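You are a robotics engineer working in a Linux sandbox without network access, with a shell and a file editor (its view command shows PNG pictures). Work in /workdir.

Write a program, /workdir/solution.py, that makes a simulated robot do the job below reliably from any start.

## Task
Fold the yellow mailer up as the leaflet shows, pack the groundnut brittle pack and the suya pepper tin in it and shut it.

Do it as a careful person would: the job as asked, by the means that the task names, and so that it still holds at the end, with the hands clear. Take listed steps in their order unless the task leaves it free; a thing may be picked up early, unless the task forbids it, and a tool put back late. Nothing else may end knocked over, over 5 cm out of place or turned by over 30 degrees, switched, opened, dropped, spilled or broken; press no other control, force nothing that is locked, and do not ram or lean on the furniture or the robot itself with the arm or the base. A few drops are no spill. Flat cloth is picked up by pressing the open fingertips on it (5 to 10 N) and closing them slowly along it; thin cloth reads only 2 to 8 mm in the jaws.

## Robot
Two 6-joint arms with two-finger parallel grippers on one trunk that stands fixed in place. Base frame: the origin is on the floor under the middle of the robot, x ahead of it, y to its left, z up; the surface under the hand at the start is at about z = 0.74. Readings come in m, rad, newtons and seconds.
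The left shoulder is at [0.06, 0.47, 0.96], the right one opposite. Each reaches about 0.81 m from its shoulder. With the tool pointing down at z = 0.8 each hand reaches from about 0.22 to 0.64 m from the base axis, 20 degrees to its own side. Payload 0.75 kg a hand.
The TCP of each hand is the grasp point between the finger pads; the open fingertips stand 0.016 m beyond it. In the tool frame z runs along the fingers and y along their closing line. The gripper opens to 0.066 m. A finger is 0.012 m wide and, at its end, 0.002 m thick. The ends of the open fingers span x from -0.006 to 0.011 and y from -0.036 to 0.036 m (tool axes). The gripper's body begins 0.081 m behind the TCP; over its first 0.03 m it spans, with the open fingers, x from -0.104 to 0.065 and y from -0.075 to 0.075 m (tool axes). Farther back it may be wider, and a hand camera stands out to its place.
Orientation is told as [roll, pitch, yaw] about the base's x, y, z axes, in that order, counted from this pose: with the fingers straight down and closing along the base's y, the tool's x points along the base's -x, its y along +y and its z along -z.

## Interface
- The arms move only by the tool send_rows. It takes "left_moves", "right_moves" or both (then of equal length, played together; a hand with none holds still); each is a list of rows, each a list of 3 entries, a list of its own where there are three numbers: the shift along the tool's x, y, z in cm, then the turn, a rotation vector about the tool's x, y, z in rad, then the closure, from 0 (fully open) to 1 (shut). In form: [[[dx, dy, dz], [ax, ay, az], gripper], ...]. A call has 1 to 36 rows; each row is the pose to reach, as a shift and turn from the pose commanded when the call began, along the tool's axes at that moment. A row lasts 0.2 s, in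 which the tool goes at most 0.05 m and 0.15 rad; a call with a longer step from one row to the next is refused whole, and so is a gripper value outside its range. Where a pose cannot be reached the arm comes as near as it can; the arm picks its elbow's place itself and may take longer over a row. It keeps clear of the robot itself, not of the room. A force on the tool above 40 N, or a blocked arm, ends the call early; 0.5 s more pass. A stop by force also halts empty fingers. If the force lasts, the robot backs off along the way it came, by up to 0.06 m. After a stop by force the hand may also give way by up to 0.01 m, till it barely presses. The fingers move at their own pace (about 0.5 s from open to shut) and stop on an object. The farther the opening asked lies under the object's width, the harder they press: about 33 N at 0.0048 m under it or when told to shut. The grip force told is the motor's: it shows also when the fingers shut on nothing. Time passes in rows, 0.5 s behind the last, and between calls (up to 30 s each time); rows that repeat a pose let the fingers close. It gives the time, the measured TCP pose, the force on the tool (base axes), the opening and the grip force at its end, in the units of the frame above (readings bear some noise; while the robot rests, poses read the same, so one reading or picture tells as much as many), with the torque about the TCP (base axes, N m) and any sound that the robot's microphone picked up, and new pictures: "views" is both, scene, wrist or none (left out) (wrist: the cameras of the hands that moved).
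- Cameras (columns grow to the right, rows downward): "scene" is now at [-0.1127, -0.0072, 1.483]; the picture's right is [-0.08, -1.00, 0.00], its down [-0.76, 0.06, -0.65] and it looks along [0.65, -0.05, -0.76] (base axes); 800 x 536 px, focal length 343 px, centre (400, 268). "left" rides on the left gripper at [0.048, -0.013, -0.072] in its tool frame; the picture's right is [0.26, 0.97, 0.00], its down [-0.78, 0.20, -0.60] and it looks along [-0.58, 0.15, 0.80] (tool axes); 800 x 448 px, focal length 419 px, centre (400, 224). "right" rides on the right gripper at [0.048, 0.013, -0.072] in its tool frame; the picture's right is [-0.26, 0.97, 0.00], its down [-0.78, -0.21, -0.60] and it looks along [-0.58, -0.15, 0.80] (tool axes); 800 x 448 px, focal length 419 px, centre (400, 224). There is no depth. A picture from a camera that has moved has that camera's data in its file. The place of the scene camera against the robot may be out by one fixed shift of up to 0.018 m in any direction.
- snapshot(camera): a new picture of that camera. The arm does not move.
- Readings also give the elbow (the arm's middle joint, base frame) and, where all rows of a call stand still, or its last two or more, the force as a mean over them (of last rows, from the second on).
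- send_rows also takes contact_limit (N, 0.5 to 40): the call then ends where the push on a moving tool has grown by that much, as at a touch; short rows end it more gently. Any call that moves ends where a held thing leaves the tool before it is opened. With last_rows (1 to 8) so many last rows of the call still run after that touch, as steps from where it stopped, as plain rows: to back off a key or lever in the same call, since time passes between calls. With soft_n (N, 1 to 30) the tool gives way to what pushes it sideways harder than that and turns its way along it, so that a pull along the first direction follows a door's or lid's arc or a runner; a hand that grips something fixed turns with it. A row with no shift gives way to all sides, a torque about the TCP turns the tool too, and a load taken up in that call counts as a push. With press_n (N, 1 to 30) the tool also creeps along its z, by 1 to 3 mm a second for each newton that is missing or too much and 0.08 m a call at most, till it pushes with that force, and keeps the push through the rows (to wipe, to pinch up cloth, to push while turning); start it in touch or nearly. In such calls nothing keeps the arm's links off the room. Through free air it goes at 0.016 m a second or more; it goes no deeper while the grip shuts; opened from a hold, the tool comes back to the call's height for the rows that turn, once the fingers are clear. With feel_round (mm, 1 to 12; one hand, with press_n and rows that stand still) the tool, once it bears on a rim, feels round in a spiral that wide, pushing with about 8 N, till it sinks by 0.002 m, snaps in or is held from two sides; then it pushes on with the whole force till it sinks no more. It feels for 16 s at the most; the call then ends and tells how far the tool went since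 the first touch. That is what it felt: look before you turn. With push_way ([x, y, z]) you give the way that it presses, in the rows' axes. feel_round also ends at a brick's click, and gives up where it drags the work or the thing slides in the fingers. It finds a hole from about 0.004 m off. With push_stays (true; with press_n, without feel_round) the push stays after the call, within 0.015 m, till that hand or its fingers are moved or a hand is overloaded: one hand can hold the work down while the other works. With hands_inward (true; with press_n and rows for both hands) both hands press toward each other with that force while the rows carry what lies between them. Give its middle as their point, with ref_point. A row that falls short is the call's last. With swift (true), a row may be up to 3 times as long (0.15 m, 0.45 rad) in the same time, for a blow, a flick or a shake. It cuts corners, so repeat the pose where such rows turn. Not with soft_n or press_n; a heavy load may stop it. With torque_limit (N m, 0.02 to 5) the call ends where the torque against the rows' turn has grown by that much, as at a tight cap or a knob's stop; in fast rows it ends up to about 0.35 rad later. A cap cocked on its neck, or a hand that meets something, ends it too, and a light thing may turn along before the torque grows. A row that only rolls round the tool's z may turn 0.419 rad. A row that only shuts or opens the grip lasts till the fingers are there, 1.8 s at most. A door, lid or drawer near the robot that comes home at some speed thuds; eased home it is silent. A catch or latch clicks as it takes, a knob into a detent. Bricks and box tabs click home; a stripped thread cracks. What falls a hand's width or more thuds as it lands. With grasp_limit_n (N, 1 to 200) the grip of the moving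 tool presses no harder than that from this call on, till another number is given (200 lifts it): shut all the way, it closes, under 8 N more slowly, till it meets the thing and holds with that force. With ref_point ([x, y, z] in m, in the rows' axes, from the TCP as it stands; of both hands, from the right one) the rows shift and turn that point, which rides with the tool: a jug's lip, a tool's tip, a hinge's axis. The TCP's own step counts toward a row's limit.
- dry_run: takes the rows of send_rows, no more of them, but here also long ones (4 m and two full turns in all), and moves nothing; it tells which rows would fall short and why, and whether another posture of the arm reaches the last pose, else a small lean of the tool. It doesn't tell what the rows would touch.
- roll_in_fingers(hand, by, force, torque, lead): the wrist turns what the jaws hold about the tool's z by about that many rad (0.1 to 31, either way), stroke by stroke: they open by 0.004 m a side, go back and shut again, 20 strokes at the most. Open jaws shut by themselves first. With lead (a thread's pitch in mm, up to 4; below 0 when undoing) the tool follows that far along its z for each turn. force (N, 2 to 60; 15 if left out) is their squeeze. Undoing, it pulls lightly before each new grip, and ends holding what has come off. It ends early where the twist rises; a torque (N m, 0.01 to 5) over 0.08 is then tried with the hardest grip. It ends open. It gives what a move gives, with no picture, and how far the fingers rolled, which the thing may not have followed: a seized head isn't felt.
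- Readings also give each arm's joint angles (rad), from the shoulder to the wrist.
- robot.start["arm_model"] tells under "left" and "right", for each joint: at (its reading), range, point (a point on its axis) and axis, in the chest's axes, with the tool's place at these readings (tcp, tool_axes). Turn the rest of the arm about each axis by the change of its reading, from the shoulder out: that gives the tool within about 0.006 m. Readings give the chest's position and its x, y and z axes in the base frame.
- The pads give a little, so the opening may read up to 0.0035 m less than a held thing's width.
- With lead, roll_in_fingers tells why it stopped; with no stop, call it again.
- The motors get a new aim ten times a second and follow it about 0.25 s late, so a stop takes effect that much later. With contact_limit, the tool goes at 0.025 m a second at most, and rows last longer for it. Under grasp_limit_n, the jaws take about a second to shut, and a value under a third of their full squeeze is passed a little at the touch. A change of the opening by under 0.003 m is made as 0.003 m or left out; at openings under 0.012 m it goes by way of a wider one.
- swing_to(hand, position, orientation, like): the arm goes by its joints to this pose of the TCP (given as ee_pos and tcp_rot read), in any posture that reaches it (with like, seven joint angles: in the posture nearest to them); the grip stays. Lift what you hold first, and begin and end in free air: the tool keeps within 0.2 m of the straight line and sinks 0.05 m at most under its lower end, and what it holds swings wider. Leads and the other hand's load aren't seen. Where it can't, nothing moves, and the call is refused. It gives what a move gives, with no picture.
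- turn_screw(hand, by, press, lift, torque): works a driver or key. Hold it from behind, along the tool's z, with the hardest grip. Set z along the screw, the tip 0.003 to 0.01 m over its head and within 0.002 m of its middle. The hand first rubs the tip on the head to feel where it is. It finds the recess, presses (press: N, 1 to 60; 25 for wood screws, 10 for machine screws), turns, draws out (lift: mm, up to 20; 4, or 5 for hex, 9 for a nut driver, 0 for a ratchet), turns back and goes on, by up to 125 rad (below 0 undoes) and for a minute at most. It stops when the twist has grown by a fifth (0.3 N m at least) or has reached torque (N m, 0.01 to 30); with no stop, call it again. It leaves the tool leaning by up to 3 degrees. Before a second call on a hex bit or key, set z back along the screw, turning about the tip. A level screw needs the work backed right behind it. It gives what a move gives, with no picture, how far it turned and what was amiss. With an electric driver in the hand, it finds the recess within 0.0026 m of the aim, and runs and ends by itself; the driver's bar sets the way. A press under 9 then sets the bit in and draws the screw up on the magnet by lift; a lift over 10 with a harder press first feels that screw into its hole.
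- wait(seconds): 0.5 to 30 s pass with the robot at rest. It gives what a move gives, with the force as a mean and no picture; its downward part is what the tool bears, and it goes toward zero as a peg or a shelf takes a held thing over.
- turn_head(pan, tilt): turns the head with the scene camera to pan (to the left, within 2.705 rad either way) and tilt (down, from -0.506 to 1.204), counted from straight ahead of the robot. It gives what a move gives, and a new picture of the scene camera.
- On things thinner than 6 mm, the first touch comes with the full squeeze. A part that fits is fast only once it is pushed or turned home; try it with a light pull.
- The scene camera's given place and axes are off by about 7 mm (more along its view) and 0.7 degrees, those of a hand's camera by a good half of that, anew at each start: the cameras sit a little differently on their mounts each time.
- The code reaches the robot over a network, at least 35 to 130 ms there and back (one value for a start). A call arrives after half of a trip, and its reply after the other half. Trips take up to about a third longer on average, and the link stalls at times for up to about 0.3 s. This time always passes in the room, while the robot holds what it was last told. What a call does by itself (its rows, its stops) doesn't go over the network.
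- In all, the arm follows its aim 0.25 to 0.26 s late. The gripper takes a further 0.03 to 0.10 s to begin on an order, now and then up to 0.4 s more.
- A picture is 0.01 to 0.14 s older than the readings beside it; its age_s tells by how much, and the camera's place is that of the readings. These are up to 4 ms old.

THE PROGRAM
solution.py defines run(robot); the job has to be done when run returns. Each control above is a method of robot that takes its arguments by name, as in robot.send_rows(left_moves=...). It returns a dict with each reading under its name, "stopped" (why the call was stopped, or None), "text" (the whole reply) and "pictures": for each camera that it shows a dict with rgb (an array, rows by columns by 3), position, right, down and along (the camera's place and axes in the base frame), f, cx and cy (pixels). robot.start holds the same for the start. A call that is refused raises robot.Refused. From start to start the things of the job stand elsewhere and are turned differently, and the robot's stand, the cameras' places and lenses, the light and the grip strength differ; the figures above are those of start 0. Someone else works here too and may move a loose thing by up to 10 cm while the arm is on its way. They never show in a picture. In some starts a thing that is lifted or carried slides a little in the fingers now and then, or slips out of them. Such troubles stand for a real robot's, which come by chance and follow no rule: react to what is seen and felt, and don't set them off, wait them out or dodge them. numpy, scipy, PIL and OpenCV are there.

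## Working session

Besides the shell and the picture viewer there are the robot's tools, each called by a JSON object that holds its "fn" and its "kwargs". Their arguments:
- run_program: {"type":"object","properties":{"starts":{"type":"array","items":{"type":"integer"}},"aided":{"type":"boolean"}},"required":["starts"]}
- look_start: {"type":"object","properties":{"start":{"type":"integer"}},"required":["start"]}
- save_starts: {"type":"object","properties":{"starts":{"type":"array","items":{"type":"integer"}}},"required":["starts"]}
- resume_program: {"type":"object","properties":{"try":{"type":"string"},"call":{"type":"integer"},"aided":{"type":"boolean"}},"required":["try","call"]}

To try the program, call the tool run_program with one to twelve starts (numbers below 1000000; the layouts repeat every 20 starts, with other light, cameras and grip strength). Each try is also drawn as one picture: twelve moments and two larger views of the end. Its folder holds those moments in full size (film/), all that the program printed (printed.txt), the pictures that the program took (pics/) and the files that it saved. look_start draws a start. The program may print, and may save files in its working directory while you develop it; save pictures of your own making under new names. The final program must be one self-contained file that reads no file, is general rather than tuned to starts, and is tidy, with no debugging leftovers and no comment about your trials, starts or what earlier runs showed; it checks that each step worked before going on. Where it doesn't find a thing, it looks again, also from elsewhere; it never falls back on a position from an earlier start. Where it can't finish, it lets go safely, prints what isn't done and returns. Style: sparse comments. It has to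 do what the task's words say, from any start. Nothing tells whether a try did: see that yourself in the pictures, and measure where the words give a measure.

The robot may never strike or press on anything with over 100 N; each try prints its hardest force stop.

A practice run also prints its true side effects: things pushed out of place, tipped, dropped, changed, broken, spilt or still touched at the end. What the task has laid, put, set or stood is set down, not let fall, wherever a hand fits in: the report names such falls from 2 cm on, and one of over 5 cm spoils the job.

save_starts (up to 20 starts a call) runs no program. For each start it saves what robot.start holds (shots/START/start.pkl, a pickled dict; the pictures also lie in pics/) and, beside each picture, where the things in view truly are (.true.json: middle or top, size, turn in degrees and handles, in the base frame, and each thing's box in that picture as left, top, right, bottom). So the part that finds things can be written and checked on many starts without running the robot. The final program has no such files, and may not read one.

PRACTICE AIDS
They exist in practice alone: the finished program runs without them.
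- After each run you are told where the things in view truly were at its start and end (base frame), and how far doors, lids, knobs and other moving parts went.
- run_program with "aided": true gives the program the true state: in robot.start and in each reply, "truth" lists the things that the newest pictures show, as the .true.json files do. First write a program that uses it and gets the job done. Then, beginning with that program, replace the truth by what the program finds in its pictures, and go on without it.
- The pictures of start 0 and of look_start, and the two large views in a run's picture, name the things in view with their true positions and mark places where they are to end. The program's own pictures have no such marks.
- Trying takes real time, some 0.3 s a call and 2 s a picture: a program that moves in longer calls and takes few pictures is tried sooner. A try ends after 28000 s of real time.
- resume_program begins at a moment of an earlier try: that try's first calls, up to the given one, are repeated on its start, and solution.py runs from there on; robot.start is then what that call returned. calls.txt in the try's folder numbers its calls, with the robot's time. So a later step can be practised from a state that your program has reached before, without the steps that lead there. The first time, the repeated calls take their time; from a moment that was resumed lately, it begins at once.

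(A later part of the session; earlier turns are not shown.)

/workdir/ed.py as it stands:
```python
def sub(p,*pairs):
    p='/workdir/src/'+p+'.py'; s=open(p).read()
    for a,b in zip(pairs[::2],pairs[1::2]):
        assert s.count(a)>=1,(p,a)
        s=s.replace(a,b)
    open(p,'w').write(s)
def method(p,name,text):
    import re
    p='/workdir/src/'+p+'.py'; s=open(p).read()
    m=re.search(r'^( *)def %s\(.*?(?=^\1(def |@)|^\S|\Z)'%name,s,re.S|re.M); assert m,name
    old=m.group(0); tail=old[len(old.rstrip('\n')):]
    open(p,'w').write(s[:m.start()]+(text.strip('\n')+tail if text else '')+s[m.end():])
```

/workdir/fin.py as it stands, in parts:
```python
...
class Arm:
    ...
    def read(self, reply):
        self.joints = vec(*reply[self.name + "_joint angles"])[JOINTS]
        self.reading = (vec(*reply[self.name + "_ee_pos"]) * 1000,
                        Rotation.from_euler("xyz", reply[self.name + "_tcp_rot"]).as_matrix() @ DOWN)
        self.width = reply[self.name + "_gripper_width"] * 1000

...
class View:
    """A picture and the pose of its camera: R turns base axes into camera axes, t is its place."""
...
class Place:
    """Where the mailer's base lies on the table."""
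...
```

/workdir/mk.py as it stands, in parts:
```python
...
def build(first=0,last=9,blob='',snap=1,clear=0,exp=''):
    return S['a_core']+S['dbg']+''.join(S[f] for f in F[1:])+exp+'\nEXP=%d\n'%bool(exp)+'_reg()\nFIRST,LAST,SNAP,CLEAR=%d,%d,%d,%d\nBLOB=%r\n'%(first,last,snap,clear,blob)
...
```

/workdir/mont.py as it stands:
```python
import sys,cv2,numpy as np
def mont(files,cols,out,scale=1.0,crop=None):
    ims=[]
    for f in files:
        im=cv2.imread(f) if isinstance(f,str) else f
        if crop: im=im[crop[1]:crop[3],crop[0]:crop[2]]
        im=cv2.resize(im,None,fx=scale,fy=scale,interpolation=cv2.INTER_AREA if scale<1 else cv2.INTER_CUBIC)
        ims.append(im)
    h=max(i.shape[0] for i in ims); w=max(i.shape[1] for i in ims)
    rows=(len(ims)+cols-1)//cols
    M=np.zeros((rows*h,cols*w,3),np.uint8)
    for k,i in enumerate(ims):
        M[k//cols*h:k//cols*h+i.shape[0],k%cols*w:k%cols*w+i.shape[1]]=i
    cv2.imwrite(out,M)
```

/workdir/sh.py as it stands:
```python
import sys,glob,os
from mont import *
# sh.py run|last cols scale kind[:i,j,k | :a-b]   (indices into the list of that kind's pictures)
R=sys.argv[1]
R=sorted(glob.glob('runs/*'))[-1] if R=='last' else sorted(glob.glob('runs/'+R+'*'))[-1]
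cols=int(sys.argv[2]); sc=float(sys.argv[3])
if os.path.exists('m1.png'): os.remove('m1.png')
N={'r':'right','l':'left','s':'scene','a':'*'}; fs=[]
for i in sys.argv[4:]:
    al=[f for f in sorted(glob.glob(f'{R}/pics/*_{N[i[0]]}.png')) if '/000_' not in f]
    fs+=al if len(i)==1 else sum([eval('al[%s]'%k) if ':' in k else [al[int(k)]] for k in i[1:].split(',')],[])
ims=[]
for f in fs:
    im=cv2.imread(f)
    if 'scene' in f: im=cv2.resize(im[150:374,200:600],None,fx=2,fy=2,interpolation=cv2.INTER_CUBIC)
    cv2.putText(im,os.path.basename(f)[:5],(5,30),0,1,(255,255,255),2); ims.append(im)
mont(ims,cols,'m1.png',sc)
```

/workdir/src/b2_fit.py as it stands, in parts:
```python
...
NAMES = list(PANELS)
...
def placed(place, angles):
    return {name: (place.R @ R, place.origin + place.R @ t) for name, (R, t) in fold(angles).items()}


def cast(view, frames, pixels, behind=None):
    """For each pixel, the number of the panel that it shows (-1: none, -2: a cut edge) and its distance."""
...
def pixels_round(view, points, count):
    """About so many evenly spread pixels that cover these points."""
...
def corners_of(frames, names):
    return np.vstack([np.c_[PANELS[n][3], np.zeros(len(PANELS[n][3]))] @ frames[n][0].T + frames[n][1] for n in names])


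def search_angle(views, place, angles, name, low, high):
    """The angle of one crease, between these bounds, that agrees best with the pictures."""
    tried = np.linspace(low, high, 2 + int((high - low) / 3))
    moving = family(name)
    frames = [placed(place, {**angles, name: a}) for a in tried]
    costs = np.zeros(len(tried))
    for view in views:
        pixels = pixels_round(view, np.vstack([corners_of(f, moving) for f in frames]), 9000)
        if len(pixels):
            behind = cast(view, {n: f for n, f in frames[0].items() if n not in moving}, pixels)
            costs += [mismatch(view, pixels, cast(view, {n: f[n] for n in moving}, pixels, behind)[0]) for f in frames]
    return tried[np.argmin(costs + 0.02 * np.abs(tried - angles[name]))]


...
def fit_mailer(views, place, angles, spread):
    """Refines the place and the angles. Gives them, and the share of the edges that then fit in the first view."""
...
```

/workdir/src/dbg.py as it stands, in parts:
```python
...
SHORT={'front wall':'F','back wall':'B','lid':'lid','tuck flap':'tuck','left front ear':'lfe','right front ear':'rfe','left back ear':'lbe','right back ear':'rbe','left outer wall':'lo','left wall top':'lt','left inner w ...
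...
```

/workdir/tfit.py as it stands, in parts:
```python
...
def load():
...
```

```bash
cd /workdir && ls runs/064_start107/pics | tail -24 | tr '\n' ' '; python3 sh.py 064_start107 2 1.0 s-4 l-4 r-4 s-3; ./lg 064_start105 200 | sed -n '/checkpoint 8/,/checkpoint 9/p'; ./lg 064_start107 200 | sed -n '/checkpoint 8/,/checkpoint 9/p'
```

```text
280_left.json 280_left.png 280_right.json 280_right.png 280_scene.json 280_scene.png 290_left.json 290_left.png 290_right.json 290_right.png 290_scene.json 290_scene.png 300_left.json 300_left.png 300_right.json 300_right.png 300_scene.json 300_scene.png 308_left.json 308_left.png 308_right.json 308_right.png 308_scene.json 308_scene.png == checkpoint 8 call 241 t 645.6 clicks 4
242 fold_wings:17 |L p(-128 95 181) e(1 1 2) F(-7 -11 -2) w36 |R p(132 94 178) e(2 0 -1) F(8 -10 -3) w36   
  look1 r0 q0.87 (367 -2 -90) d(0.9 3.3 0.1) 
243 fold_wings:19 |L p(-123 80 130) e(-2 -2 -10) F(9 13 -1) w36 |R p(123 80 135) e(2 -2 -4) F(-5 6 1) w36   
244 fold_wings:20 |L p(-122 80 130) e(-1 -2 -9) F(7 10 0) w2 |R p(123 80 135) e(2 -2 -4) F(1 -1 0) w2   # M(370 -5 742)y-90 t1 lid=-16 rw=0 
245 fold_wings:23 |L p(-86 25 139) e(-1 -1 -3) F(-8 -6 -2) w2 |R p(85 25 142) e(-1 -1 -0) F(6 -4 -0) w2   # M(377 -3 745)y-90 t2 B=91 lid=-2 lw=91 rw=91 
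246 fold_wings:24 |L p(-86 -19 82) e(-0 3 1) F(3 0 3) w2 |R p(84 -22 85) e(-2 0 4) F(-1 -3 10) w2   # M(371 -5 742)y-89 t0 B=90 lid=49 lw=90 rw=92 
248 fold_wings:26 |L p(-89 -20 78) e(-1 2 -3) F(7 2 -5) w16 |R p(89 -23 79) e(1 -1 -2) F(-7 1 -5) w17   # M(371 -5 741)y-89 t0 lid=27 lw=85 rw=84 
249 fold_wings:28 |L p(-123 -35 140) e(-0 -1 -1) F(6 1 -4) w16 |R p(121 -35 140) e(-2 -1 -0) F(-6 1 -4) w17   # M(371 -4 741)y-89 t0 lid=26 lw=84 
250 rest:3   
  look3 r0 q0.81 (369 -1 -90) d(0.7 3.5 -0.3) lid=22/26 lw=85/84 rw=85/84
== checkpoint tuck call 250 t 681.4 clicks 4
251 fold_tuck:11 |R p(99 2 207) e(-0 -0 -1) F(4 -4 3) w36 |L p(16 74 78) e(1 -1 -2) F(-5 -7 3) w0   
252 fold_tuck:12 |R p(64 3 206) e(0 0 -2) F(4 -4 1) w36 |L p(15 62 79) e(0 2 -0) F(9 13 -4) w0   
253 fold_tuck:13 |R p(64 4 205) e(0 1 -3) F(2 -4 3) w2   # M(371 -4 742)y-89 t0 lid=20 tuck=0 lw=76 rw=79 
254 fold_tuck:17 |R p(63 -19 157) e(-1 -2 3) F(3 -6 8) w2 |L p(18 56 84) e(3 -4 4) F(5 9 -2) w0   # M(372 -3 741)y-88 t0 F=90 lid=23 tuck=90 lt=82 rt=83 ri=96 lw=80 rw=80 
255 fold_tuck:17 |R p(65 -19 185) e(1 -1 -2) F(-1 1 -0) w2 |L p(18 58 84) e(3 -2 4) F(0 -0 -2) w0   # M(371 -5 742)y-89 t0 lid=22 tuck=44 rt=84 lw=79 
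256 fold_tuck:20 |R p(175 -19 186) e(1 -1 -1) F(-2 5 -6) w26 |L p(-176 94 151) e(-1 -0 1) F(2 10 -3) w0   # M(371 -5 741)y-89 t0 
257 rest:3   
  look3 r0 q0.89 (369 -1 -89) d(-0.2 3.7 -0.2) lid=18/22 tuck=46/44
== checkpoint 9 call 257 t 707.9 clicks 4
== checkpoint 8 call 237 t 651.2 clicks 4
238 fold_wings:17 |L p(-130 93 179) e(0 -1 0) F(-6 -10 -1) w36 |R p(130 93 178) e(0 -1 -1) F(6 -10 -1) w36   
  look1 r0 q0.89 (367 -1 -91) d(0.0 2.5 -0.4) 
239 fold_wings:19 |L p(-118 80 140) e(2 -2 1) F(8 12 -1) w36 |R p(121 80 139) e(-0 -2 -1) F(-2 3 3) w36   
240 fold_wings:20 |L p(-119 80 140) e(2 -2 1) F(9 12 -1) w2 |R p(121 80 138) e(-0 -2 -1) F(3 -2 3) w2   # M(362 0 742)y-91 t0 lid=-16 lw=0 
241 fold_wings:23 |L p(-85 27 142) e(1 1 -0) F(-7 -6 1) w2 |R p(85 25 142) e(-1 -1 -1) F(5 -4 -0) w2   # M(366 -1 741)y-91 t0 B=91 lid=-1 lw=91 rw=92 
242 fold_wings:24 |L p(-85 -19 85) e(0 3 4) F(-1 -1 9) w2 |R p(86 -18 83) e(0 4 2) F(-1 -1 5) w2   # M(366 -2 744)y-91 t2 B=90 lid=54 lw=92 
244 fold_wings:26 |L p(-88 -22 79) e(0 -0 -2) F(7 1 -4) w17 |R p(88 -21 80) e(-0 1 -1) F(-6 1 -5) w17   # M(367 -2 741)y-91 t0 lid=32 lw=86 rw=86 
245 fold_wings:28 |L p(-121 -34 140) e(2 0 -0) F(5 2 -4) w17 |R p(122 -33 140) e(-1 1 -1) F(-6 1 -5) w17   
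246 rest:3   
  look3 r0 q0.87 (372 -3 -90) d(0.1 2.6 0.1) lid=27/32 lw=91/86 rw=86/86
== checkpoint tuck call 246 t 687.7 clicks 4
247 fold_tuck:11 |R p(99 -11 200) e(0 -0 -1) F(3 -5 3) w38 |L p(16 71 79) e(1 -3 -1) F(-8 -10 2) w0   
248 fold_tuck:12 |R p(66 -10 201) e(2 0 -1) F(4 -4 3) w38 |L p(16 59 80) e(1 -0 0) F(10 12 -5) w0   
249 fold_tuck:13 |R p(65 -9 199) e(1 1 -3) F(4 -4 4) w2   # M(368 -2 742)y-91 t0 lid=26 tuck=0 lw=82 rw=84 
250 fold_tuck:17 |R p(62 -28 146) e(-2 -3 -1) F(3 -6 3) w2 |L p(17 57 82) e(2 -3 3) F(5 7 -2) w0   # M(370 1 741)y-90 t0 F=90 lid=31 tuck=91 lw=86 rw=86 
251 fold_tuck:17 |R p(65 -29 176) e(1 -0 -3) F(-3 3 0) w2 |L p(17 59 84) e(2 -1 5) F(6 8 -2) w0   # M(371 -2 741)y-91 t0 lid=30 tuck=42 rw=85 
252 fold_tuck:20 |R p(174 -28 179) e(0 1 -1) F(-2 4 -5) w27 |L p(-175 95 151) e(-0 1 2) F(2 11 -4) w0   
253 rest:3   
  look3 r0 q0.95 (376 -3 -90) d(0.6 3.2 -0.2) lid=28/30 tuck=41/42
== checkpoint 9 call 253 t 713.9 clicks 4
```

View /workdir/m1.png

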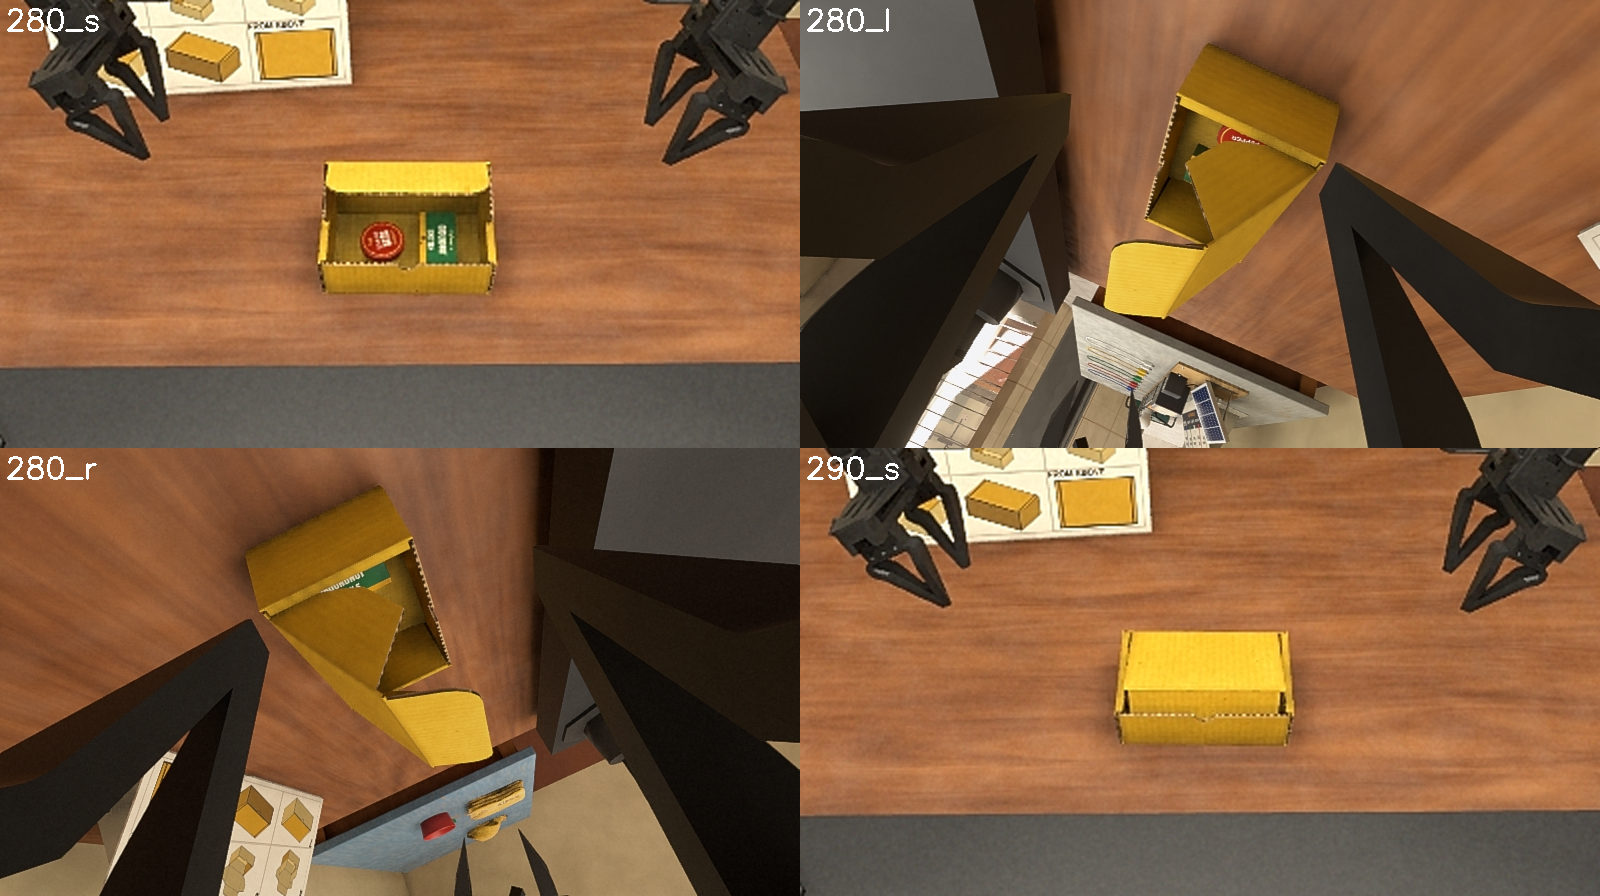

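```bash
cd /workdir && python3 - <<'E'
import cv2,numpy as np
R='runs/064_start107/pics/'
a=cv2.imread(R+'290_left.png'); b=cv2.imread(R+'290_right.png'); s=cv2.imread(R+'290_scene.png')
A=cv2.resize(a[20:260,320:600],None,fx=2.5,fy=2.5,interpolation=cv2.INTER_CUBIC); B=cv2.resize(b[20:260,220:500],None,fx=2.5,fy=2.5,interpolation=cv2.INTER_CUBIC)
cv2.imwrite('m1.png',np.hstack([A,B]))
E
grep -i -A30 "truly\|true" runs/064_start107/printed.txt | head -5; ls runs/064_start107
```

```text
calls.txt
film
film.png
log.txt
look_038.pkl
look_042.pkl
look_043.pkl
look_049.pkl
look_053.pkl
look_063.pkl
look_064.pkl
look_075.pkl
look_076.pkl
look_080.pkl
look_081.pkl
look_089.pkl
look_090.pkl
look_105.pkl
look_106.pkl
look_121.pkl
look_122.pkl
look_131.pkl
look_137.pkl
look_144.pkl
look_154.pkl
look_159.pkl
look_164.pkl
look_180.pkl
look_187.pkl
look_188.pkl
look_195.pkl
look_200.pkl
look_215.pkl
look_238.pkl
look_246.pkl
look_253.pkl
look_262.pkl
look_271.pkl
look_279.pkl
pics
printed.txt
solution.py
state_1.pkl
state_10.pkl
state_2.pkl
state_3.pkl
state_4.pkl
state_5.pkl
state_6.pkl
state_7.pkl
state_8.pkl
state_9.pkl
state_left.pkl
state_right.pkl
state_tuck.pkl
```

View /workdir/m1.png

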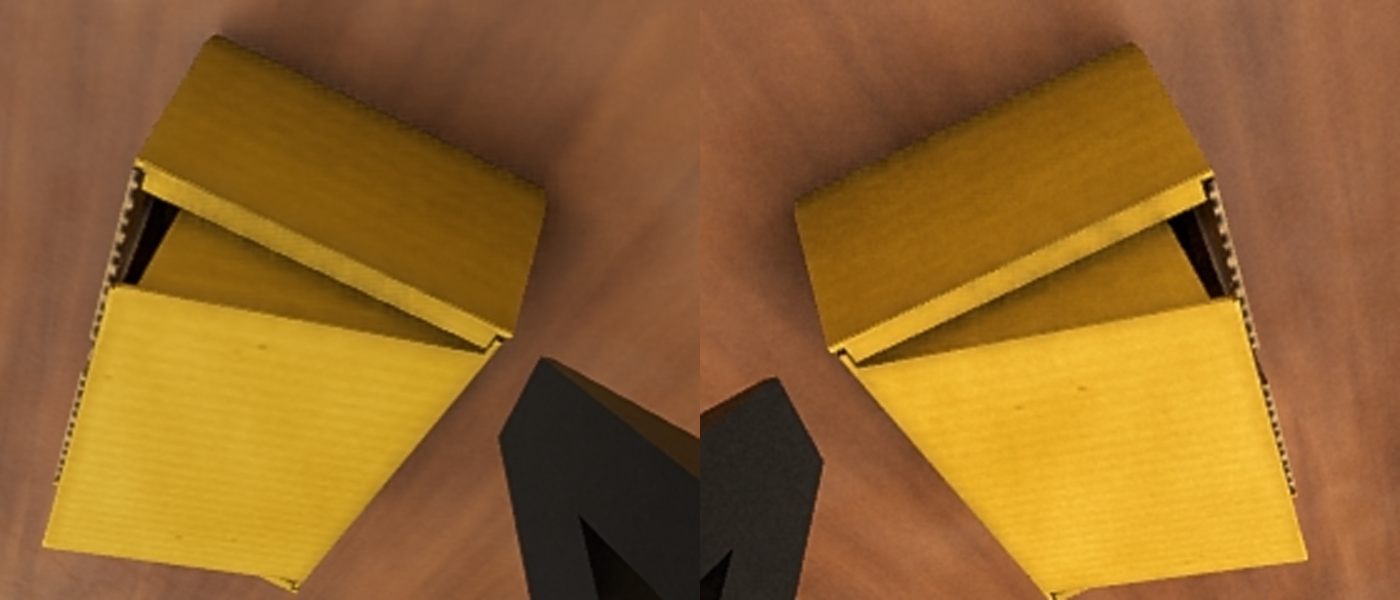

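```bash
cd /workdir && cat mock.py | head -60; cat > st.py <<'E'
import sys,pickle,glob
import mk
exec(mk.build())
for r in sys.argv[1:]:
  for R in sorted(glob.glob('runs/'+r+'*')):
    try: n,st,T,err=pickle.load(open(R+'/state_9.pkl','rb'))
    except Exception as e: print(R,e); continue
    print(R,' '.join('%s=%.0f/%.0f'%(SHORT[k],v,T['yellow mailer '+k]['now']) for k,v in st['angles'].items()))
E
python3 st.py 064
```

```text
# mock.py start [x y yaw] : the whole program against a perfect robot; prints warnings only
import sys,os,pickle,json,numpy as np,mk
g={'__name__':'sol0'}; exec(compile(mk.build(snap=0,clear=int(os.environ.get('CLEAR',0))),'solution.py','exec'),g); globals().update({k:v for k,v in g.items() if k[0]!='_'})
class Bot:
    Refused=KeyError; n=0; rows=0
    def __getattr__(s,k):
        def f(**kw):
            s.n+=1; s.rows+=2.5+max(len(kw.get('left_moves',[])),len(kw.get('right_moves',[])))+5*kw.get('seconds',0); return {'stopped':None,'text':'','clock':0}
        return f
def take(self,reply):
    self.reply=reply
    if sys._getframe(3).f_code.co_name=='seat_tabs': self.clicks+=1
    LOG.A=self.angles; LOG.place=self.box
    for a in self.arms:
        a.joints=a.q-a.offset; a.width=max(5,66*(1-a.grip))
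        for gd in self.goods:
            if gd.arm is a and a.grip>.99 and self.carrying: a.width=gd.width-2
Rig.take=take
OUT=[]; PTS=[]
def note(rig,arms):
    fr=sys._getframe(2)
    while fr.f_code.co_name in('go','both','move'): fr=fr.f_back
    if LOG.warn: OUT.append('%s:%d '%(fr.f_code.co_name,fr.f_lineno-fr.f_code.co_firstlineno)+' '.join({w[:4]:w for w in sorted(LOG.warn,reverse=True)}.values()))
    g=' '.join('%s=%.0f'%(k,v) for k,v in LOG.gap.items() if v<(2 if 'fing' in k else 10)); LOG.gap={}
    if g: OUT.append('   %s:%d '%(fr.f_code.co_name,fr.f_lineno-fr.f_code.co_firstlineno)+g)
    LOG.warn=set()
LOG.note=note; LOG.f=open(os.devnull,'w'); LOG.found=lambda *a:0
_reach=LOG.reach
def reach(arm,q,p,R,grip=1.):
    _reach(arm,q,p,R,grip); PTS.append(GB@R.T+p)
    if abs(q[4])<0.3: LOG.warn.add('SING %s %.2f'%(arm.name,q[4]))
    if q[2]<0.55: LOG.warn.add('FAR %s %.2f'%(arm.name,q[2]))
LOG.reach=reach
def look(self,unsure=None):
    if unsure and len(unsure)==1 and 'front ear' in list(unsure)[0]: self.angles[list(unsure)[0]]=16
    return 0
Watcher.look=look; Watcher.hand_view=lambda s,a:None; Good.fit=lambda s,v,p,t=0:(p,1); Packer.locate=lambda s,g:g.place
_sd=Packer.set_down
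def sd(s,good,spot,heading,h): _sd(s,good,spot,heading,h); good.place=Place(*spot[:2],heading*good.arm.side)
Packer.set_down=sd
def job_for(n):
    b=Bot(); b.start=pickle.load(open(f'shots/{n}/start.pkl','rb')); j=Packer(b); j.carrying=False
    T={t['name']:t for t in json.load(open(f'shots/{n}/pics/000_scene.true.json'))['things']}
    P=lambda t:Place(t['centre'][0]*1000,t['centre'][1]*1000,t['yaw'])
    j.box=P(T['yellow mailer'])
    for gd,a in zip(j.goods,j.arms):
        gd.arm=a; gd.place=P(T[gd.name[4:]]) if gd.name[4:] in T else None
    for a in j.arms: j.swing(a,*a.rest_pose)
    LOG.warn=set(); OUT.clear(); return j
def fold_all(j):
    T=[]; j.goal=j.box
    j.carrying=False
    for gd in j.goods: gd.place=Place(400,455*gd.arm.side,40*gd.arm.side)
    def pack(): j.place_tray(); j.carrying=True; j.pack(); j.carrying=False
    for st in (j.front_wall,j.ears,j.back_and_side,j.other_side,pack,j.lid_flaps,j.shut):
        r=j.robot.rows; st(); T.append(round((j.robot.rows-r)/5))
    return T
if __name__=='__main__':
    j=job_for(int(sys.argv[1])); j.box=Place(*map(float,sys.argv[2:5])); print(fold_all(j),j.robot.n); print('\n'.join(OUT))
runs/064_start101 F=86/89 B=94/91 lid=29/31 tuck=42/42 rfe=93/90 rbe=105/90 rw=87/86 ro=90/90 rt=82/80 ri=97/99 lfe=93/90 lbe=92/90 lw=87/86 lo=90/90 lt=82/80 li=97/99
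runs/064_start102 F=87/89 B=94/90 lid=27/30 tuck=42/42 rfe=93/90 rbe=90/90 rw=85/85 ro=90/90 rt=82/80 ri=97/99 lfe=93/90 lbe=88/90 lw=87/86 lo=90/90 lt=82/80 li=97/99
runs/064_start103 [Errno 2] No such file or directory: 'runs/064_start103/state_9.pkl'
runs/064_start105 F=87/90 B=94/90 lid=18/22 tuck=46/44 rfe=93/90 rbe=87/90 rw=85/80 ro=90/90 rt=82/84 ri=97/96 lfe=91/90 lbe=89/90 lw=85/79 lo=90/90 lt=82/82 li=97/98
runs/064_start107 F=87/90 B=94/90 lid=28/30 tuck=41/42 rfe=93/90 rbe=90/90 rw=86/85 ro=90/90 rt=82/80 ri=97/99 lfe=93/90 lbe=87/90 lw=91/86 lo=90/90 lt=82/81 li=97/98
runs/064_start108 F=87/89 B=94/90 lid=28/31 tuck=40/41 rfe=91/90 rbe=88/90 rw=84/86 ro=90/90 rt=82/80 ri=97/99 lfe=93/90 lbe=87/90 lw=85/86 lo=90/90 lt=82/81 li=97/98
```

```bash
cd /workdir && ./lg 064_start103 230 | sed -n '/checkpoint 5/,$p' | head -90
```

```text
== checkpoint 5 call 109 t 289.8 clicks 0
110 slide:15 |L p(-186 -0 12) e(-1 -0 -1) F(1 2 3) w0 |R p(185 -2 12) e(0 -2 -0) F(-0 -0 2) w0   
  look1 r0 q0.89 (369 -2 -90) d(1.0 2.1 0.3) 
111 slide:18 |L p(-185 -1 3) e(-0 -1 -1) F(1 1 12) w0 |R p(185 -3 3) e(0 -3 -2) F(1 -1 13) w0   # M(364 6 742)y-90 t0 lt=0 
112 slide:23 |L p(-188 -19 3) e(-1 -2 -2) F(4 6 3) w0 |R p(185 -18 3) e(3 -2 -1) F(-2 6 4) w0   # M(348 7 742)y-89 t0 
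113 slide:25 |L p(-186 -3 34) e(-1 -1 -1) F(1 2 -4) w0 |R p(186 -4 34) e(1 -2 -0) F(-2 3 -3) w0   
114 rest:3   
  look1 r0 q0.94 (354 -0 -90) d(1.2 2.3 -0.3) 
115 pin:4 |L p(-78 -25 138) e(0 1 1) F(-6 -3 1) w0   
  look2 r0 q0.93 (354 0 -90) d(0.5 2.4 -0.6) 
116 pin:6 |L p(-37 23 11) e(1 -1 -1) F(-4 -4 3) w0   
117 pin:7 |L p(-38 25 4) e(-0 1 -0) F(-6 -4 26) w0   # M(349 7 741)y-89 t0 
118 raise_back_wall:11 |R p(120 83 123) e(-0 1 1) F(4 -6 0) w27   
119 raise_back_wall:12 |R p(95 92 37) e(-0 -0 -1) F(1 -1 2) w27   
120 raise_back_wall:13 |R p(95 91 35) e(0 -1 -2) F(2 -2 2) w2   # rbe=90 
121 raise_back_wall:16 |R p(93 42 47) e(-2 -2 -0) F(-0 2 8) w2   # M(348 6 741)y-90 t0 B=61 
122 raise_back_wall:23 |R p(94 70 48) e(-1 -2 -1) F(5 -5 -1) w2   # B=27 
123 raise_back_wall:24 |R p(95 71 48) e(-0 -1 -0) F(4 -4 1) w27   # B=23 rbe=86 
124 raise_back_wall:25 |R p(94 75 90) e(-1 0 2) F(-3 2 -4) w27   
  look1 r0 q0.92 (354 -1 -90) d(0.6 2.2 0.4) B=23/23
125 raise_back_wall:12 |R p(95 75 48) e(0 -0 1) F(-0 0 2) w27   
126 raise_back_wall:13 |R p(96 75 46) e(1 -1 -1) F(4 -3 4) w2   # rbe=89 
127 raise_back_wall:16 |R p(92 27 42) e(-3 -3 2) F(-0 0 12) w2   # B=79 rbe=90 
128 raise_back_wall:23 |R p(94 63 50) e(-1 -1 0) F(7 -7 3) w2   # B=37 
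129 raise_back_wall:24 |R p(94 64 50) e(-1 0 -0) F(0 -2 1) w27   # B=32 rbe=86 
130 raise_back_wall:25 |R p(93 66 90) e(-2 0 0) F(-1 1 -4) w27   
  look1 r0 q0.93 (353 -1 -90) d(0.7 1.8 0.2) B=31/32
131 raise_back_wall:12 |R p(95 69 48) e(0 1 -1) F(-0 1 2) w27   
132 raise_back_wall:13 |R p(95 69 48) e(0 1 -1) F(0 0 6) w2   # B=31 rbe=90 
133 raise_back_wall:16 |R p(92 23 38) e(-3 -2 3) F(-1 -0 12) w2   # B=88 
135 raise_back_wall:23 |R p(95 59 51) e(-0 -0 1) F(7 -8 2) w2   # B=43 
136 raise_back_wall:24 |R p(94 60 51) e(-1 -0 1) F(6 -7 2) w27   # rbe=86 
137 raise_back_wall:25 |R p(96 64 90) e(1 1 -0) F(-1 1 -3) w27   
  look1 r0 q0.91 (353 -1 -90) d(1.0 1.7 0.2) B=43/43
138 raise_back_wall:12 |R p(96 59 50) e(1 0 -0) F(1 0 2) w27   
139 raise_back_wall:13 |R p(95 59 49) e(0 -0 -1) F(-3 4 5) w2   # rbe=90 
140 raise_back_wall:16 |R p(92 20 35) e(-3 -1 3) F(-0 3 12) w2   # M(347 6 741)y-90 t0 B=92 rbe=89 
141 raise_back_wall:20 |R p(93 20 33) e(-2 -1 1) F(2 -1 24) w2   
142 unpin:2 |L p(-80 -25 117) e(0 1 -0) F(5 4 -3) w0   
143 rest:3   
144 bend_lid_back:4 |L p(-31 32 225) e(-1 -0 1) F(-8 -3 -1) w0   
145 bend_lid_back:5 |L p(-31 140 200) e(-1 0 -1) F(-8 -8 1) w0   # M(348 6 741)y-90 t0 lid=-34 tuck=-4 
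146 bend_lid_back:6 |L p(-149 17 226) e(1 -0 2) F(6 4 -1) w0   # lid=-14 tuck=-2 
147 rest:3   
  look1 r0 q0.92 (354 -2 -91) d(2.2 2.3 -0.3) B=94/92 lid=-17/-14
148 catch_edge:5 |L p(-241 -1 10) e(-1 -1 2) F(2 2 3) w66   
149 catch_edge:6 |L p(-234 -1 -1) e(-1 -0 -1) F(-10 -6 7) w66   
150 raise_side:10 |L p(-178 -1 73) e(2 -1 1) F(2 6 -2) w66   # lo=5 lt=26 li=52 
151 raise_side:13 |L p(-79 -4 114) e(6 -4 1) F(-5 -4 1) w66   
152 raise_side:14 |L p(-250 2 81) e(-0 2 1) F(3 6 -4) w66   # lt=7 li=23 
  look1 r0 q0.84 (354 -3 -91) d(2.4 2.8 -0.3) lo=2/5
153 catch_edge:5 |L p(-238 -0 9) e(1 -0 1) F(0 2 3) w66   # lbe=87 lo=3 
154 catch_edge:6 |L p(-223 -5 -0) e(9 -5 -0) F(-2 -5 3) w66   
155 raise_side:10 |L p(-178 -1 71) e(2 -1 -1) F(2 6 -4) w66   # M(348 6 742)y-90 t0 lo=17 lt=19 li=42 
156 raise_side:13 |L p(-81 -2 115) e(4 -2 2) F(-5 -5 1) w66   # lt=20 
157 raise_side:14 |L p(-250 -0 80) e(0 -0 -0) F(3 5 -4) w66   # M(348 6 741)y-90 t0 lt=10 li=24 
  look1 r35 q0.78 (355 -2 -91) d(2.1 3.1 -0.3) lo=40/17
158 roll_side:5 |L p(-230 -4 69) e(-2 1 -1) F(-1 -4 4) w60   # lo=32 
159 roll_side:6 |L p(-97 -6 87) e(3 -1 2) F(-5 -4 3) w60   # M(348 6 742)y-90 t0 lbe=89 lo=84 lt=13 li=28 
160 roll_side:7 |L p(-79 -7 79) e(3 -2 -1) F(-6 -3 5) w60   # M(348 6 741)y-90 t0 lbe=90 lo=90 lt=23 li=48 lw=-2 
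161 roll_side:8 |L p(-79 -7 70) e(4 -2 -2) F(-1 -1 14) w61   # lo=89 lt=27 li=74 
162 nod:3 |R p(91 21 36) e(-3 -1 2) F(0 -0 1) w2   # B=88 rbe=90 lt=28 li=94 
163 roll_side:11 |L p(-82 -8 53) e(0 -3 -8) F(0 -2 10) w61   # M(348 6 742)y-90 t0 lfe=89 lbe=89 lo=88 lt=27 li=119 
165 roll_side:14 |L p(-73 -5 15) e(3 0 3) F(2 -0 7) w29   # M(350 7 742)y-92 t1 F=87 B=87 lfe=90 lbe=90 rbe=88 lo=90 lt=23 li=135 
== checkpoint left call 165 t 453.6 clicks 0
166 seat_tabs:11 |L p(-96 -5 14) e(-3 -0 -3) F(8 4 -7) w8   # M(351 6 743)y-91 t1 rbe=89 lt=58 li=122 
    tab pinch w8.0 g33 90.4 57.6 121.9 X 91.87 z 4.60
167 seat_tabs:13 |L p(-96 -6 16) e(-3 -1 -1) F(4 3 -7) w9   # M(350 6 744)y-91 t1 lt=59 li=120 
168 seat_tabs:14 |L p(-95 -5 12) e(-1 -0 -1) F(0 -1 12) w9   # M(350 6 742)y-91 t0 lt=60 li=119 ro=1 
    tab stroke w9.0 g6 90.4 60.3 119.3 X 91.82 z 4.33
169 seat_tabs:16 |L p(-95 -6 17) e(-1 -1 -1) F(4 2 -5) w21   # M(350 7 743)y-92 t1 lt=51 li=121 
170 seat_tabs:11 |L p(-95 -4 17) e(-2 1 0) F(-7 -3 -0) w8   # M(352 6 744)y-92 t1 lt=58 
    tab pinch w8.0 g33 90.4 58.1 121.4 X 91.84 z 4.55
171 seat_tabs:13 |L p(-94 -5 17) e(-1 0 0) F(-6 -4 0) w9   # M(352 5 744)y-91 t1 rbe=90 lt=60 li=120 
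172 seat_tabs:14 |L p(-93 -4 14) e(1 1 1) F(1 0 12) w9   # M(352 3 742)y-91 t1 li=119 
    tab stroke w9.0 g7 90.4 60.5 119.1 X 91.80 z 4.31
173 seat_tabs:16 |L p(-94 -5 18) e(-0 -0 -0) F(7 3 -7) w22   # M(352 6 743)y-92 t1 rbe=89 lt=52 li=120 
174 seat_tabs:11 |L p(-94 -4 18) e(-1 1 1) F(-7 -4 1) w8   # M(353 6 744)y-92 t1 lt=58 li=122 
    tab pinch w8.0 g33 90.4 58.0 121.5 X 91.84 z 4.56
175 seat_tabs:13 |L p(-94 -4 18) e(-1 1 1) F(-7 -3 2) w9   # M(353 4 744)y-91 t1 F=86 rbe=90 lt=60 li=120 
176 seat_tabs:14 |L p(-93 -4 13) e(1 1 -0) F(2 2 11) w9   # M(353 3 742)y-91 t1 lt=61 li=119 
    tab stroke w9.0 g6 90.4 60.7 118.9 X 91.79 z 4.28
177 seat_tabs:16 |L p(-94 -6 17) e(-0 -1 -1) F(6 4 -6) w22   # M(352 6 743)y-92 t1 rbe=89 lt=52 li=120 
178 seat_tabs:11 |L p(-95 -4 17) e(-2 1 0) F(-6 -3 -1) w8   # M(353 5 744)y-92 t1 lt=58 li=122 
    tab pinch w8.0 g33 90.4 58.0 121.5 X 91.84 z 4.56
179 seat_tabs:13 |L p(-94 -5 17) e(-1 -0 0) F(-7 -3 -0) w9   # M(353 4 744)y-91 t1 rbe=90 lt=60 li=120 
180 seat_tabs:14 |L p(-93 -4 11) e(1 1 -2) F(1 2 12) w9   # M(353 3 742)y-91 t0 lt=61 li=119 
    tab stroke w9.0 g7 90.4 60.6 119.0 X 91.80 z 4.30
181 seat_tabs:16 |L p(-94 -5 17) e(-0 -0 -1) F(4 2 -6) w22   # M(352 7 743)y-92 t1 B=86 rbe=88 lt=51 
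182 seat_tabs:11 |L p(-95 -5 17) e(-2 0 0) F(-7 -3 0) w8   # M(353 6 743)y-92 t1 lt=58 li=121 
```

```bash
cd /workdir && for s in 101 102 105 107 108; do echo "=== $s"; ./lg 064_start$s 150 | grep -A0 "catch_edge:6\|raise_side\|lo=[0-9]*/\|ro=[0-9]*/\|roll_side:11\|roll_side:14" | sed -n '/p(-\?23[0-9]/,$p' | sed 's/M([^)]*)y-[0-9]* t[0-9]//; s/raise_side/rs/; s/catch_edge/ce/; s/ w66 *//' | cut -c4-; done
```

```text
=== 101
 ce:6 |L p(-232 -2 0) e(1 -2 0) F(-7 -4 4)
 rs:10 |L p(-176 -1 73) e(4 -1 1) F(4 7 -3)# lt=8 li=7 
 rs:13 |L p(-80 -3 114) e(5 -3 1) F(-4 -5 1)
 rs:14 |L p(-250 -1 79) e(0 -1 -1) F(2 6 -4)
ook1 r0 q0.94 (360 -1 -94) d(-0.2 0.8 0.2) lo=0/-0

 ce:6 |L p(-226 -4 1) e(7 -4 1) F(-5 -5 4)
 rs:10 |L p(-179 -0 74) e(1 -0 2) F(2 6 -3)# lo=21 lt=27 li=23 
 rs:13 |L p(-80 -1 114) e(5 -1 1) F(-4 -5 2)# lt=21 li=18 
 rs:14 |L p(-251 1 81) e(-1 1 1) F(2 6 -4)# lt=12 li=10 
ook1 r0 q0.89 (360 -1 -94) d(-0.1 0.8 -0.7) lo=41/21

 roll_side:11 |L p(-81 -7 54) e(1 -2 -7) F(1 -0 10) w61   #  lfe=89 lbe=89 lo=89 lt=98 li=39 
 roll_side:14 |L p(-73 -6 13) e(3 -1 1) F(4 0 4) w29   #  B=86 li=63 

 ce:6 |R p(232 -2 -1) e(-1 -2 -1) F(8 -3 11)# rt=0 
 rs:10 |R p(179 -1 73) e(-1 -1 1) F(-3 5 -2) w64   # ro=25 rt=23 ri=20 
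 rs:13 |R p(81 -2 114) e(-4 -2 1) F(6 -5 2) w64   # ro=88 rt=15 ri=12 
 rs:14 |R p(249 0 79) e(-1 0 -1) F(-3 6 -5) w64   # ro=41 rt=9 ri=7 
ook1 r0 q0.91 (362 0 -94) d(-1.0 1.8 -1.2) ro=42/41

 roll_side:11 |R p(80 -9 55) e(-2 -4 -6) F(-1 -1 9) w61   # B=88 rbe=94 ro=90 rt=99 ri=33 
 roll_side:14 |R p(71 -7 15) e(-5 -2 3) F(-3 0 4) w30   #  rbe=90 ro=89 rt=98 ri=63 
=== 102
 ce:6 |L p(-238 1 1) e(-6 1 1) F(-13 -8 12)
 rs:10 |L p(-176 -1 72) e(4 -1 0) F(4 7 -3)#  lt=6 li=13 
 rs:13 |L p(-80 -5 113) e(5 -5 0) F(-4 -6 0)
 rs:14 |L p(-250 1 80) e(0 1 0) F(2 6 -4)
ook1 r0 q0.90 (363 -11 -92) d(0.3 0.6 -0.3) lo=1/-0

 ce:6 |L p(-236 1 0) e(-3 1 0) F(-11 -6 8)
 rs:10 |L p(-180 -1 71) e(0 -1 -1) F(3 7 -4)#  lo=18 lt=22 li=33 
 rs:13 |L p(-82 -1 114) e(3 -1 1) F(-6 -5 2)# lt=18 li=28 
 rs:14 |L p(-251 1 79) e(-1 1 -1) F(2 8 -4)#  lt=9 li=16 
ook1 r0 q0.83 (363 -10 -92) d(0.2 0.2 -0.3) lo=39/18

 roll_side:11 |L p(-80 -8 55) e(2 -3 -6) F(0 -1 9) w61   #  lfe=89 lo=89 lt=98 li=39 
 roll_side:14 |L p(-72 -4 15) e(4 1 3) F(2 0 7) w28   #  B=87 lfe=90 rbe=89 li=63 

 ce:6 |R p(233 -2 0) e(0 -1 0) F(10 -5 6) w65   
 rs:10 |R p(180 -1 72) e(0 -1 0) F(-2 5 -3) w64   # ro=24 rt=24 ri=20 
 rs:13 |R p(83 -3 115) e(-2 -3 2) F(5 -4 2) w64   # ro=86 rt=16 ri=12 
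 rs:14 |R p(249 -0 81) e(-1 -0 1) F(-3 6 -5) w64   # ro=40 rt=9 ri=7 
ook1 r0 q0.88 (365 -10 -93) d(-0.6 1.4 -1.0) ro=42/40

 roll_side:11 |R p(82 -8 55) e(-0 -3 -6) F(-0 -2 12) w61   # rfe=89 ro=89 rt=98 ri=40 
 roll_side:14 |R p(72 -7 14) e(-4 -2 2) F(-4 -1 4) w30   # rfe=90 ri=63 
=== 105
 ce:6 |R p(231 -2 -1) e(-1 -2 -1) F(8 -3 5)#  
 rs:10 |R p(176 -2 72) e(-4 -2 0) F(-3 4 -4)#  rt=8 ri=7 
 rs:13 |R p(81 -7 114) e(-4 -7 1) F(4 -5 1)
 rs:14 |R p(247 1 78) e(-3 1 -2) F(-2 5 -5)
ook1 r0 q0.93 (365 5 -87) d(0.4 2.2 -0.0) ro=0/-0

 ce:6 |R p(225 -6 -1) e(-7 -6 -1) F(4 -2 4)#  
 rs:10 |R p(180 -2 70) e(0 -2 -2) F(-3 5 -2)#  rbe=87 ro=17 rt=29 ri=25 
 rs:13 |R p(81 -2 114) e(-4 -2 1) F(5 -5 1)# ro=81 rt=22 ri=18 
 rs:14 |R p(252 -1 78) e(2 -1 -2) F(-2 6 -4)#  rt=12 ri=10 
ook1 r0 q0.88 (365 5 -87) d(0.3 2.3 -0.0) ro=41/81

 roll_side:11 |R p(81 -8 54) e(-1 -3 -7) F(1 -4 11) w62   #  rfe=89 ro=89 rt=99 ri=38 
 roll_side:14 |R p(73 -6 14) e(-3 -1 2) F(-2 -1 4) w30   #  B=86 rfe=90 lbe=88 rt=98 ri=63 

 ce:6 |L p(-239 -2 0) e(-6 -2 0) F(-14 -8 13)
 rs:10 |L p(-181 1 72) e(-1 1 0) F(3 6 -3) w64   # lo=21 lt=27 li=21 
 rs:13 |L p(-84 -3 114) e(1 -3 1) F(-6 -3 2) w64   # lo=84 lt=19 li=14 
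 rs:14 |L p(-250 1 80) e(0 1 -0) F(2 6 -4) w64   # lt=11 li=8 
ook1 r0 q0.89 (365 -3 -89) d(2.4 3.7 1.1) lo=41/84

 roll_side:11 |L p(-82 -7 54) e(-0 -2 -7) F(2 -1 9) w61   # lfe=89 lo=89 lt=98 li=41 
 roll_side:14 |L p(-72 -6 14) e(4 -1 2) F(3 0 3) w30   # lfe=90 lbe=90 li=63 
=== 107
 ce:6 |L p(-233 -1 -1) e(-0 -1 -1) F(-9 -6 5)#  
 rs:10 |L p(-176 -1 74) e(4 -1 2) F(4 7 -3)# lt=9 li=7 
 rs:13 |L p(-80 -5 115) e(5 -5 2) F(-5 -5 2)
 rs:14 |L p(-249 -0 80) e(1 -0 0) F(1 5 -3)
ook1 r0 q0.94 (362 -4 -93) d(-0.4 2.3 -0.7) lo=1/-0

 ce:6 |L p(-226 -5 -1) e(7 -5 -1) F(-5 -4 3)
 rs:10 |L p(-180 -1 70) e(0 -1 -2) F(2 6 -2)#  lbe=87 lo=18 lt=30 li=25 
 rs:13 |L p(-81 -3 115) e(4 -3 2) F(-5 -4 1)# lt=23 li=18 
 rs:14 |L p(-250 -1 82) e(-0 -1 2) F(1 6 -5)#  lt=13 li=10 
ook1 r0 q0.85 (362 -4 -93) d(-0.6 2.3 -0.8) lo=41/18

 roll_side:11 |L p(-78 -8 58) e(4 -3 -3) F(0 -3 15) w62   # lfe=102 lo=88 lt=83 li=34 
 roll_side:14 |L p(-73 -5 13) e(3 -0 1) F(2 2 5) w30   #  F=88 B=87 lfe=90 rbe=89 lo=89 lt=98 li=63 

 ce:6 |R p(239 -1 0) e(7 -1 0) F(15 -8 14) w65   
 rs:10 |R p(178 -2 71) e(-2 -2 -1) F(-5 6 -3) w64   #  rt=7 ri=12 
 rs:13 |R p(80 -4 114) e(-5 -4 1) F(4 -4 2) w64   
 rs:14 |R p(250 -1 80) e(0 -1 0) F(-3 5 -4) w64   
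ook1 r0 q0.92 (366 1 -91) d(-0.9 2.2 -0.8) ro=1/-0

 ce:6 |R p(239 1 1) e(6 1 1) F(15 -8 15) w65   
 rs:10 |R p(180 -2 72) e(-0 -2 -0) F(-4 6 -3) w64   # ro=17 rt=25 ri=32 
 rs:13 |R p(82 -2 114) e(-3 -2 1) F(5 -5 2) w64   # ro=79 rt=19 ri=25 
 rs:14 |R p(249 -1 79) e(-1 -1 -1) F(-3 5 -4) w64   # rt=10 ri=14 
ook1 r0 q0.81 (366 1 -91) d(-0.5 2.1 -0.8) ro=41/79

 roll_side:11 |R p(81 -7 55) e(-1 -2 -6) F(-1 -2 11) w61   # rfe=89 rbe=89 ro=89 rt=98 ri=40 
 roll_side:14 |R p(72 -7 14) e(-4 -2 2) F(-5 -0 5) w30   # F=89 rfe=90 ri=63 
=== 108
 ce:6 |R p(238 -1 1) e(6 -1 1) F(14 -7 13)
 rs:10 |R p(177 -1 73) e(-3 -1 1) F(-5 6 -3)# rt=7 ri=12 
 rs:13 |R p(79 -3 115) e(-6 -3 2) F(5 -4 2)
 rs:14 |R p(249 1 79) e(-1 1 -1) F(-2 5 -4)

 ce:6 |R p(223 -5 1) e(-9 -5 1) F(5 -3 5)
 rs:10 |R p(178 -3 71) e(-2 -3 -1) F(-3 4 -3)# ro=15 rt=27 ri=35 
 rs:13 |R p(83 -1 116) e(-2 -1 3) F(6 -3 2)# rt=22 ri=28 
 rs:14 |R p(248 -0 80) e(-2 -0 0) F(-2 4 -5)# rt=11 ri=16 
ook1 r0 q0.86 (354 -1 -90) d(-0.0 2.1 0.2) ro=38/15

 roll_side:11 |R p(81 -7 54) e(-1 -2 -7) F(1 -3 10) w61   #  rfe=89 lbe=90 ro=88 rt=85 ri=55 
 roll_side:14 |R p(72 -6 13) e(-4 -1 1) F(-2 -0 4) w30   #  F=88 B=87 rfe=90 ro=89 rt=98 ri=63 

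 ce:6 |L p(-234 -2 -2) e(-2 -2 -2) F(-10 -4 4) w65   #  
 rs:10 |L p(-177 -2 70) e(3 -2 -2) F(4 5 -4) w64   #  lt=6 li=15 
 rs:13 |L p(-80 -5 113) e(5 -5 0) F(-4 -4 3) w64   
 rs:14 |L p(-249 -1 80) e(1 -1 0) F(3 4 -6) w64   
ook1 r0 q0.91 (358 -3 -89) d(0.5 2.0 0.2) lo=2/0

 ce:6 |L p(-237 -1 -1) e(-5 -1 -1) F(-12 -5 16)
 rs:10 |L p(-180 -1 70) e(0 -1 -2) F(2 6 -4) w64   # lo=16 lt=23 li=38 
 rs:13 |L p(-83 -2 113) e(2 -2 0) F(-6 -3 2) w64   # lo=77 lt=18 li=31 
 rs:14 |L p(-251 0 78) e(-1 0 -2) F(2 4 -5) w64   # lo=35 lt=9 li=18 
ook1 r0 q0.80 (358 -3 -90) d(-0.2 2.0 -0.0) lo=39/35

 roll_side:11 |L p(-81 -8 53) e(1 -3 -8) F(-0 -3 10) w61   # lfe=89 lo=88 lt=90 li=50 
 roll_side:14 |L p(-74 -6 12) e(2 -1 0) F(3 1 4) w30   # lfe=90 lo=89 lt=98 li=63 
```

```bash
cd /workdir && cat > e1.py <<'E'
from ed import *
s=open('src/b2_fit.py').read()
s=s.replace('''def search_angle(views''','''def overlap(view, place, angles):
    """How well the mailer's outline and the yellow in and round it cover each other, from 0 to 1."""
    frames = placed(place, angles)
    corners = corners_of(frames, NAMES)
    pixels = pixels_round(view, np.vstack([corners + 14 * way for way in (X, -X, Y, -Y)]), 12000)
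    covered, card = cast(view, frames, pixels)[0] != -1, view.card[pixels[:, 1], pixels[:, 0]]
    red, green, _ = view.soft[pixels[:, 1], pixels[:, 0]].T
    right, bare, stray = covered & (card > 0), covered & (card < 0) & (green < red), ~covered & (card > 0)
    return right.sum() / ((right | bare | stray).sum() + 50)


def search_angle(views''')
open('src/b2_fit.py','w').write(s)
E
python3 e1.py; cat > lk.py <<'E'
import sys,pickle,glob,mk
from multiprocessing import Pool
exec(mk.build())
def load(f):
    box,ang,unsure,vs,true,ta=pickle.load(open(f,'rb')); V=[]
    for R,t,z,fo,c,png in vs: V.append(View({'rgb':cv2.imdecode(png,1),'f':fo,'cx':c[0]+.5,'cy':c[1]+.5},(R,t),z))
    return Place(*box),ang,unsure,V,Place(*true),ta
def one(f):
    box,ang,unsure,V,true,ta=load(f)
    place,angles=box,dict(ang)
    for _ in range(1+bool(unsure)):
        for name,b in unsure.items(): angles[name]=search_angle(V,place,angles,name,*b)
        place,fitted,q=fit_mailer(V,place,angles,dict.fromkeys(unsure,8)); angles.update({n:fitted[n] for n in unsure})
    d=np.linalg.norm(place.origin-true.origin)
    return f[14:17]+f[-8:-4],d,q,[overlap(v,place,angles) for v in V],overlap(V[0],true,ta)
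if __name__=='__main__':
    r=Pool(8).map(one,sorted(glob.glob('runs/%s*/look_*.pkl'%sys.argv[1])))
    good=[x for x in r if x[1]<6]; print(len(good),np.percentile([x[3][0] for x in good],[0,5,25,50,95]))
    for x in sorted(r,key=lambda x:x[3][0])[:40]: print(x[0],'%.0f q%.2f'%x[1:3],np.round(x[3],2),'true %.2f'%x[4])
E
nproc; time python3 lk.py 064
```

```text
2
174 [0.77 0.84 0.88 0.92 0.97]
105_285 182 q0.40 [0.09 0.08 0.31] true 0.84
105_286 179 q0.35 [0.1  0.16 0.18] true 0.82
105_284 177 q0.24 [0.11 0.21 0.61] true 0.82
105_275 113 q0.56 [0.37 0.35 0.46] true 0.86
107_271 106 q0.36 [0.4  0.52 0.36] true 0.97
103_189 110 q0.61 [0.52] true 0.72
105_266 58 q0.54 [0.53 0.42 0.43] true 0.86
107_279 70 q0.89 [0.53 0.66 0.55] true 0.97
107_075 59 q0.53 [0.55] true 0.89
105_084 42 q0.58 [0.63] true 0.93
103_198 11 q0.46 [0.76] true 0.90
102_134 1 q0.90 [0.77] true 0.77
102_121 0 q0.90 [0.77] true 0.78
102_127 0 q0.89 [0.79] true 0.78
102_049 0 q0.95 [0.8  0.84] true 0.80
103_190 50 q0.85 [0.81 0.8 ] true 0.70
102_235 2 q0.92 [0.82 0.89 0.89] true 0.83
107_131 2 q0.94 [0.83] true 0.83
107_144 1 q0.93 [0.83] true 0.83
107_253 3 q0.95 [0.83 0.87 0.86] true 0.86
102_149 1 q0.90 [0.84] true 0.83
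102_144 1 q0.90 [0.84] true 0.83
102_096 0 q0.93 [0.84 0.65] true 0.85
103_199 19 q0.67 [0.84 0.81] true 0.90
102_182 2 q0.88 [0.84] true 0.87
108_235 3 q0.93 [0.84 0.88 0.91] true 0.86
107_137 1 q0.90 [0.84] true 0.84
101_220 1 q0.94 [0.85 0.9  0.9 ] true 0.89
105_250 4 q0.81 [0.85 0.91 0.91] true 0.84
102_154 0 q0.83 [0.85] true 0.80
107_200 2 q0.81 [0.85] true 0.81
105_204 4 q0.89 [0.86] true 0.79
102_228 3 q0.86 [0.86 0.88 0.79] true 0.84
107_238 3 q0.89 [0.86] true 0.87
107_195 2 q0.92 [0.86] true 0.88
102_112 1 q0.90 [0.86 0.92] true 0.86
107_076 2 q0.72 [0.86] true 0.86
105_140 2 q0.93 [0.87] true 0.86
108_228 3 q0.84 [0.87 0.9  0.9 ] true 0.84
108_177 2 q0.91 [0.88] true 0.92
real	0m30.225s
user	0m56.258s
sys	0m1.514s
```

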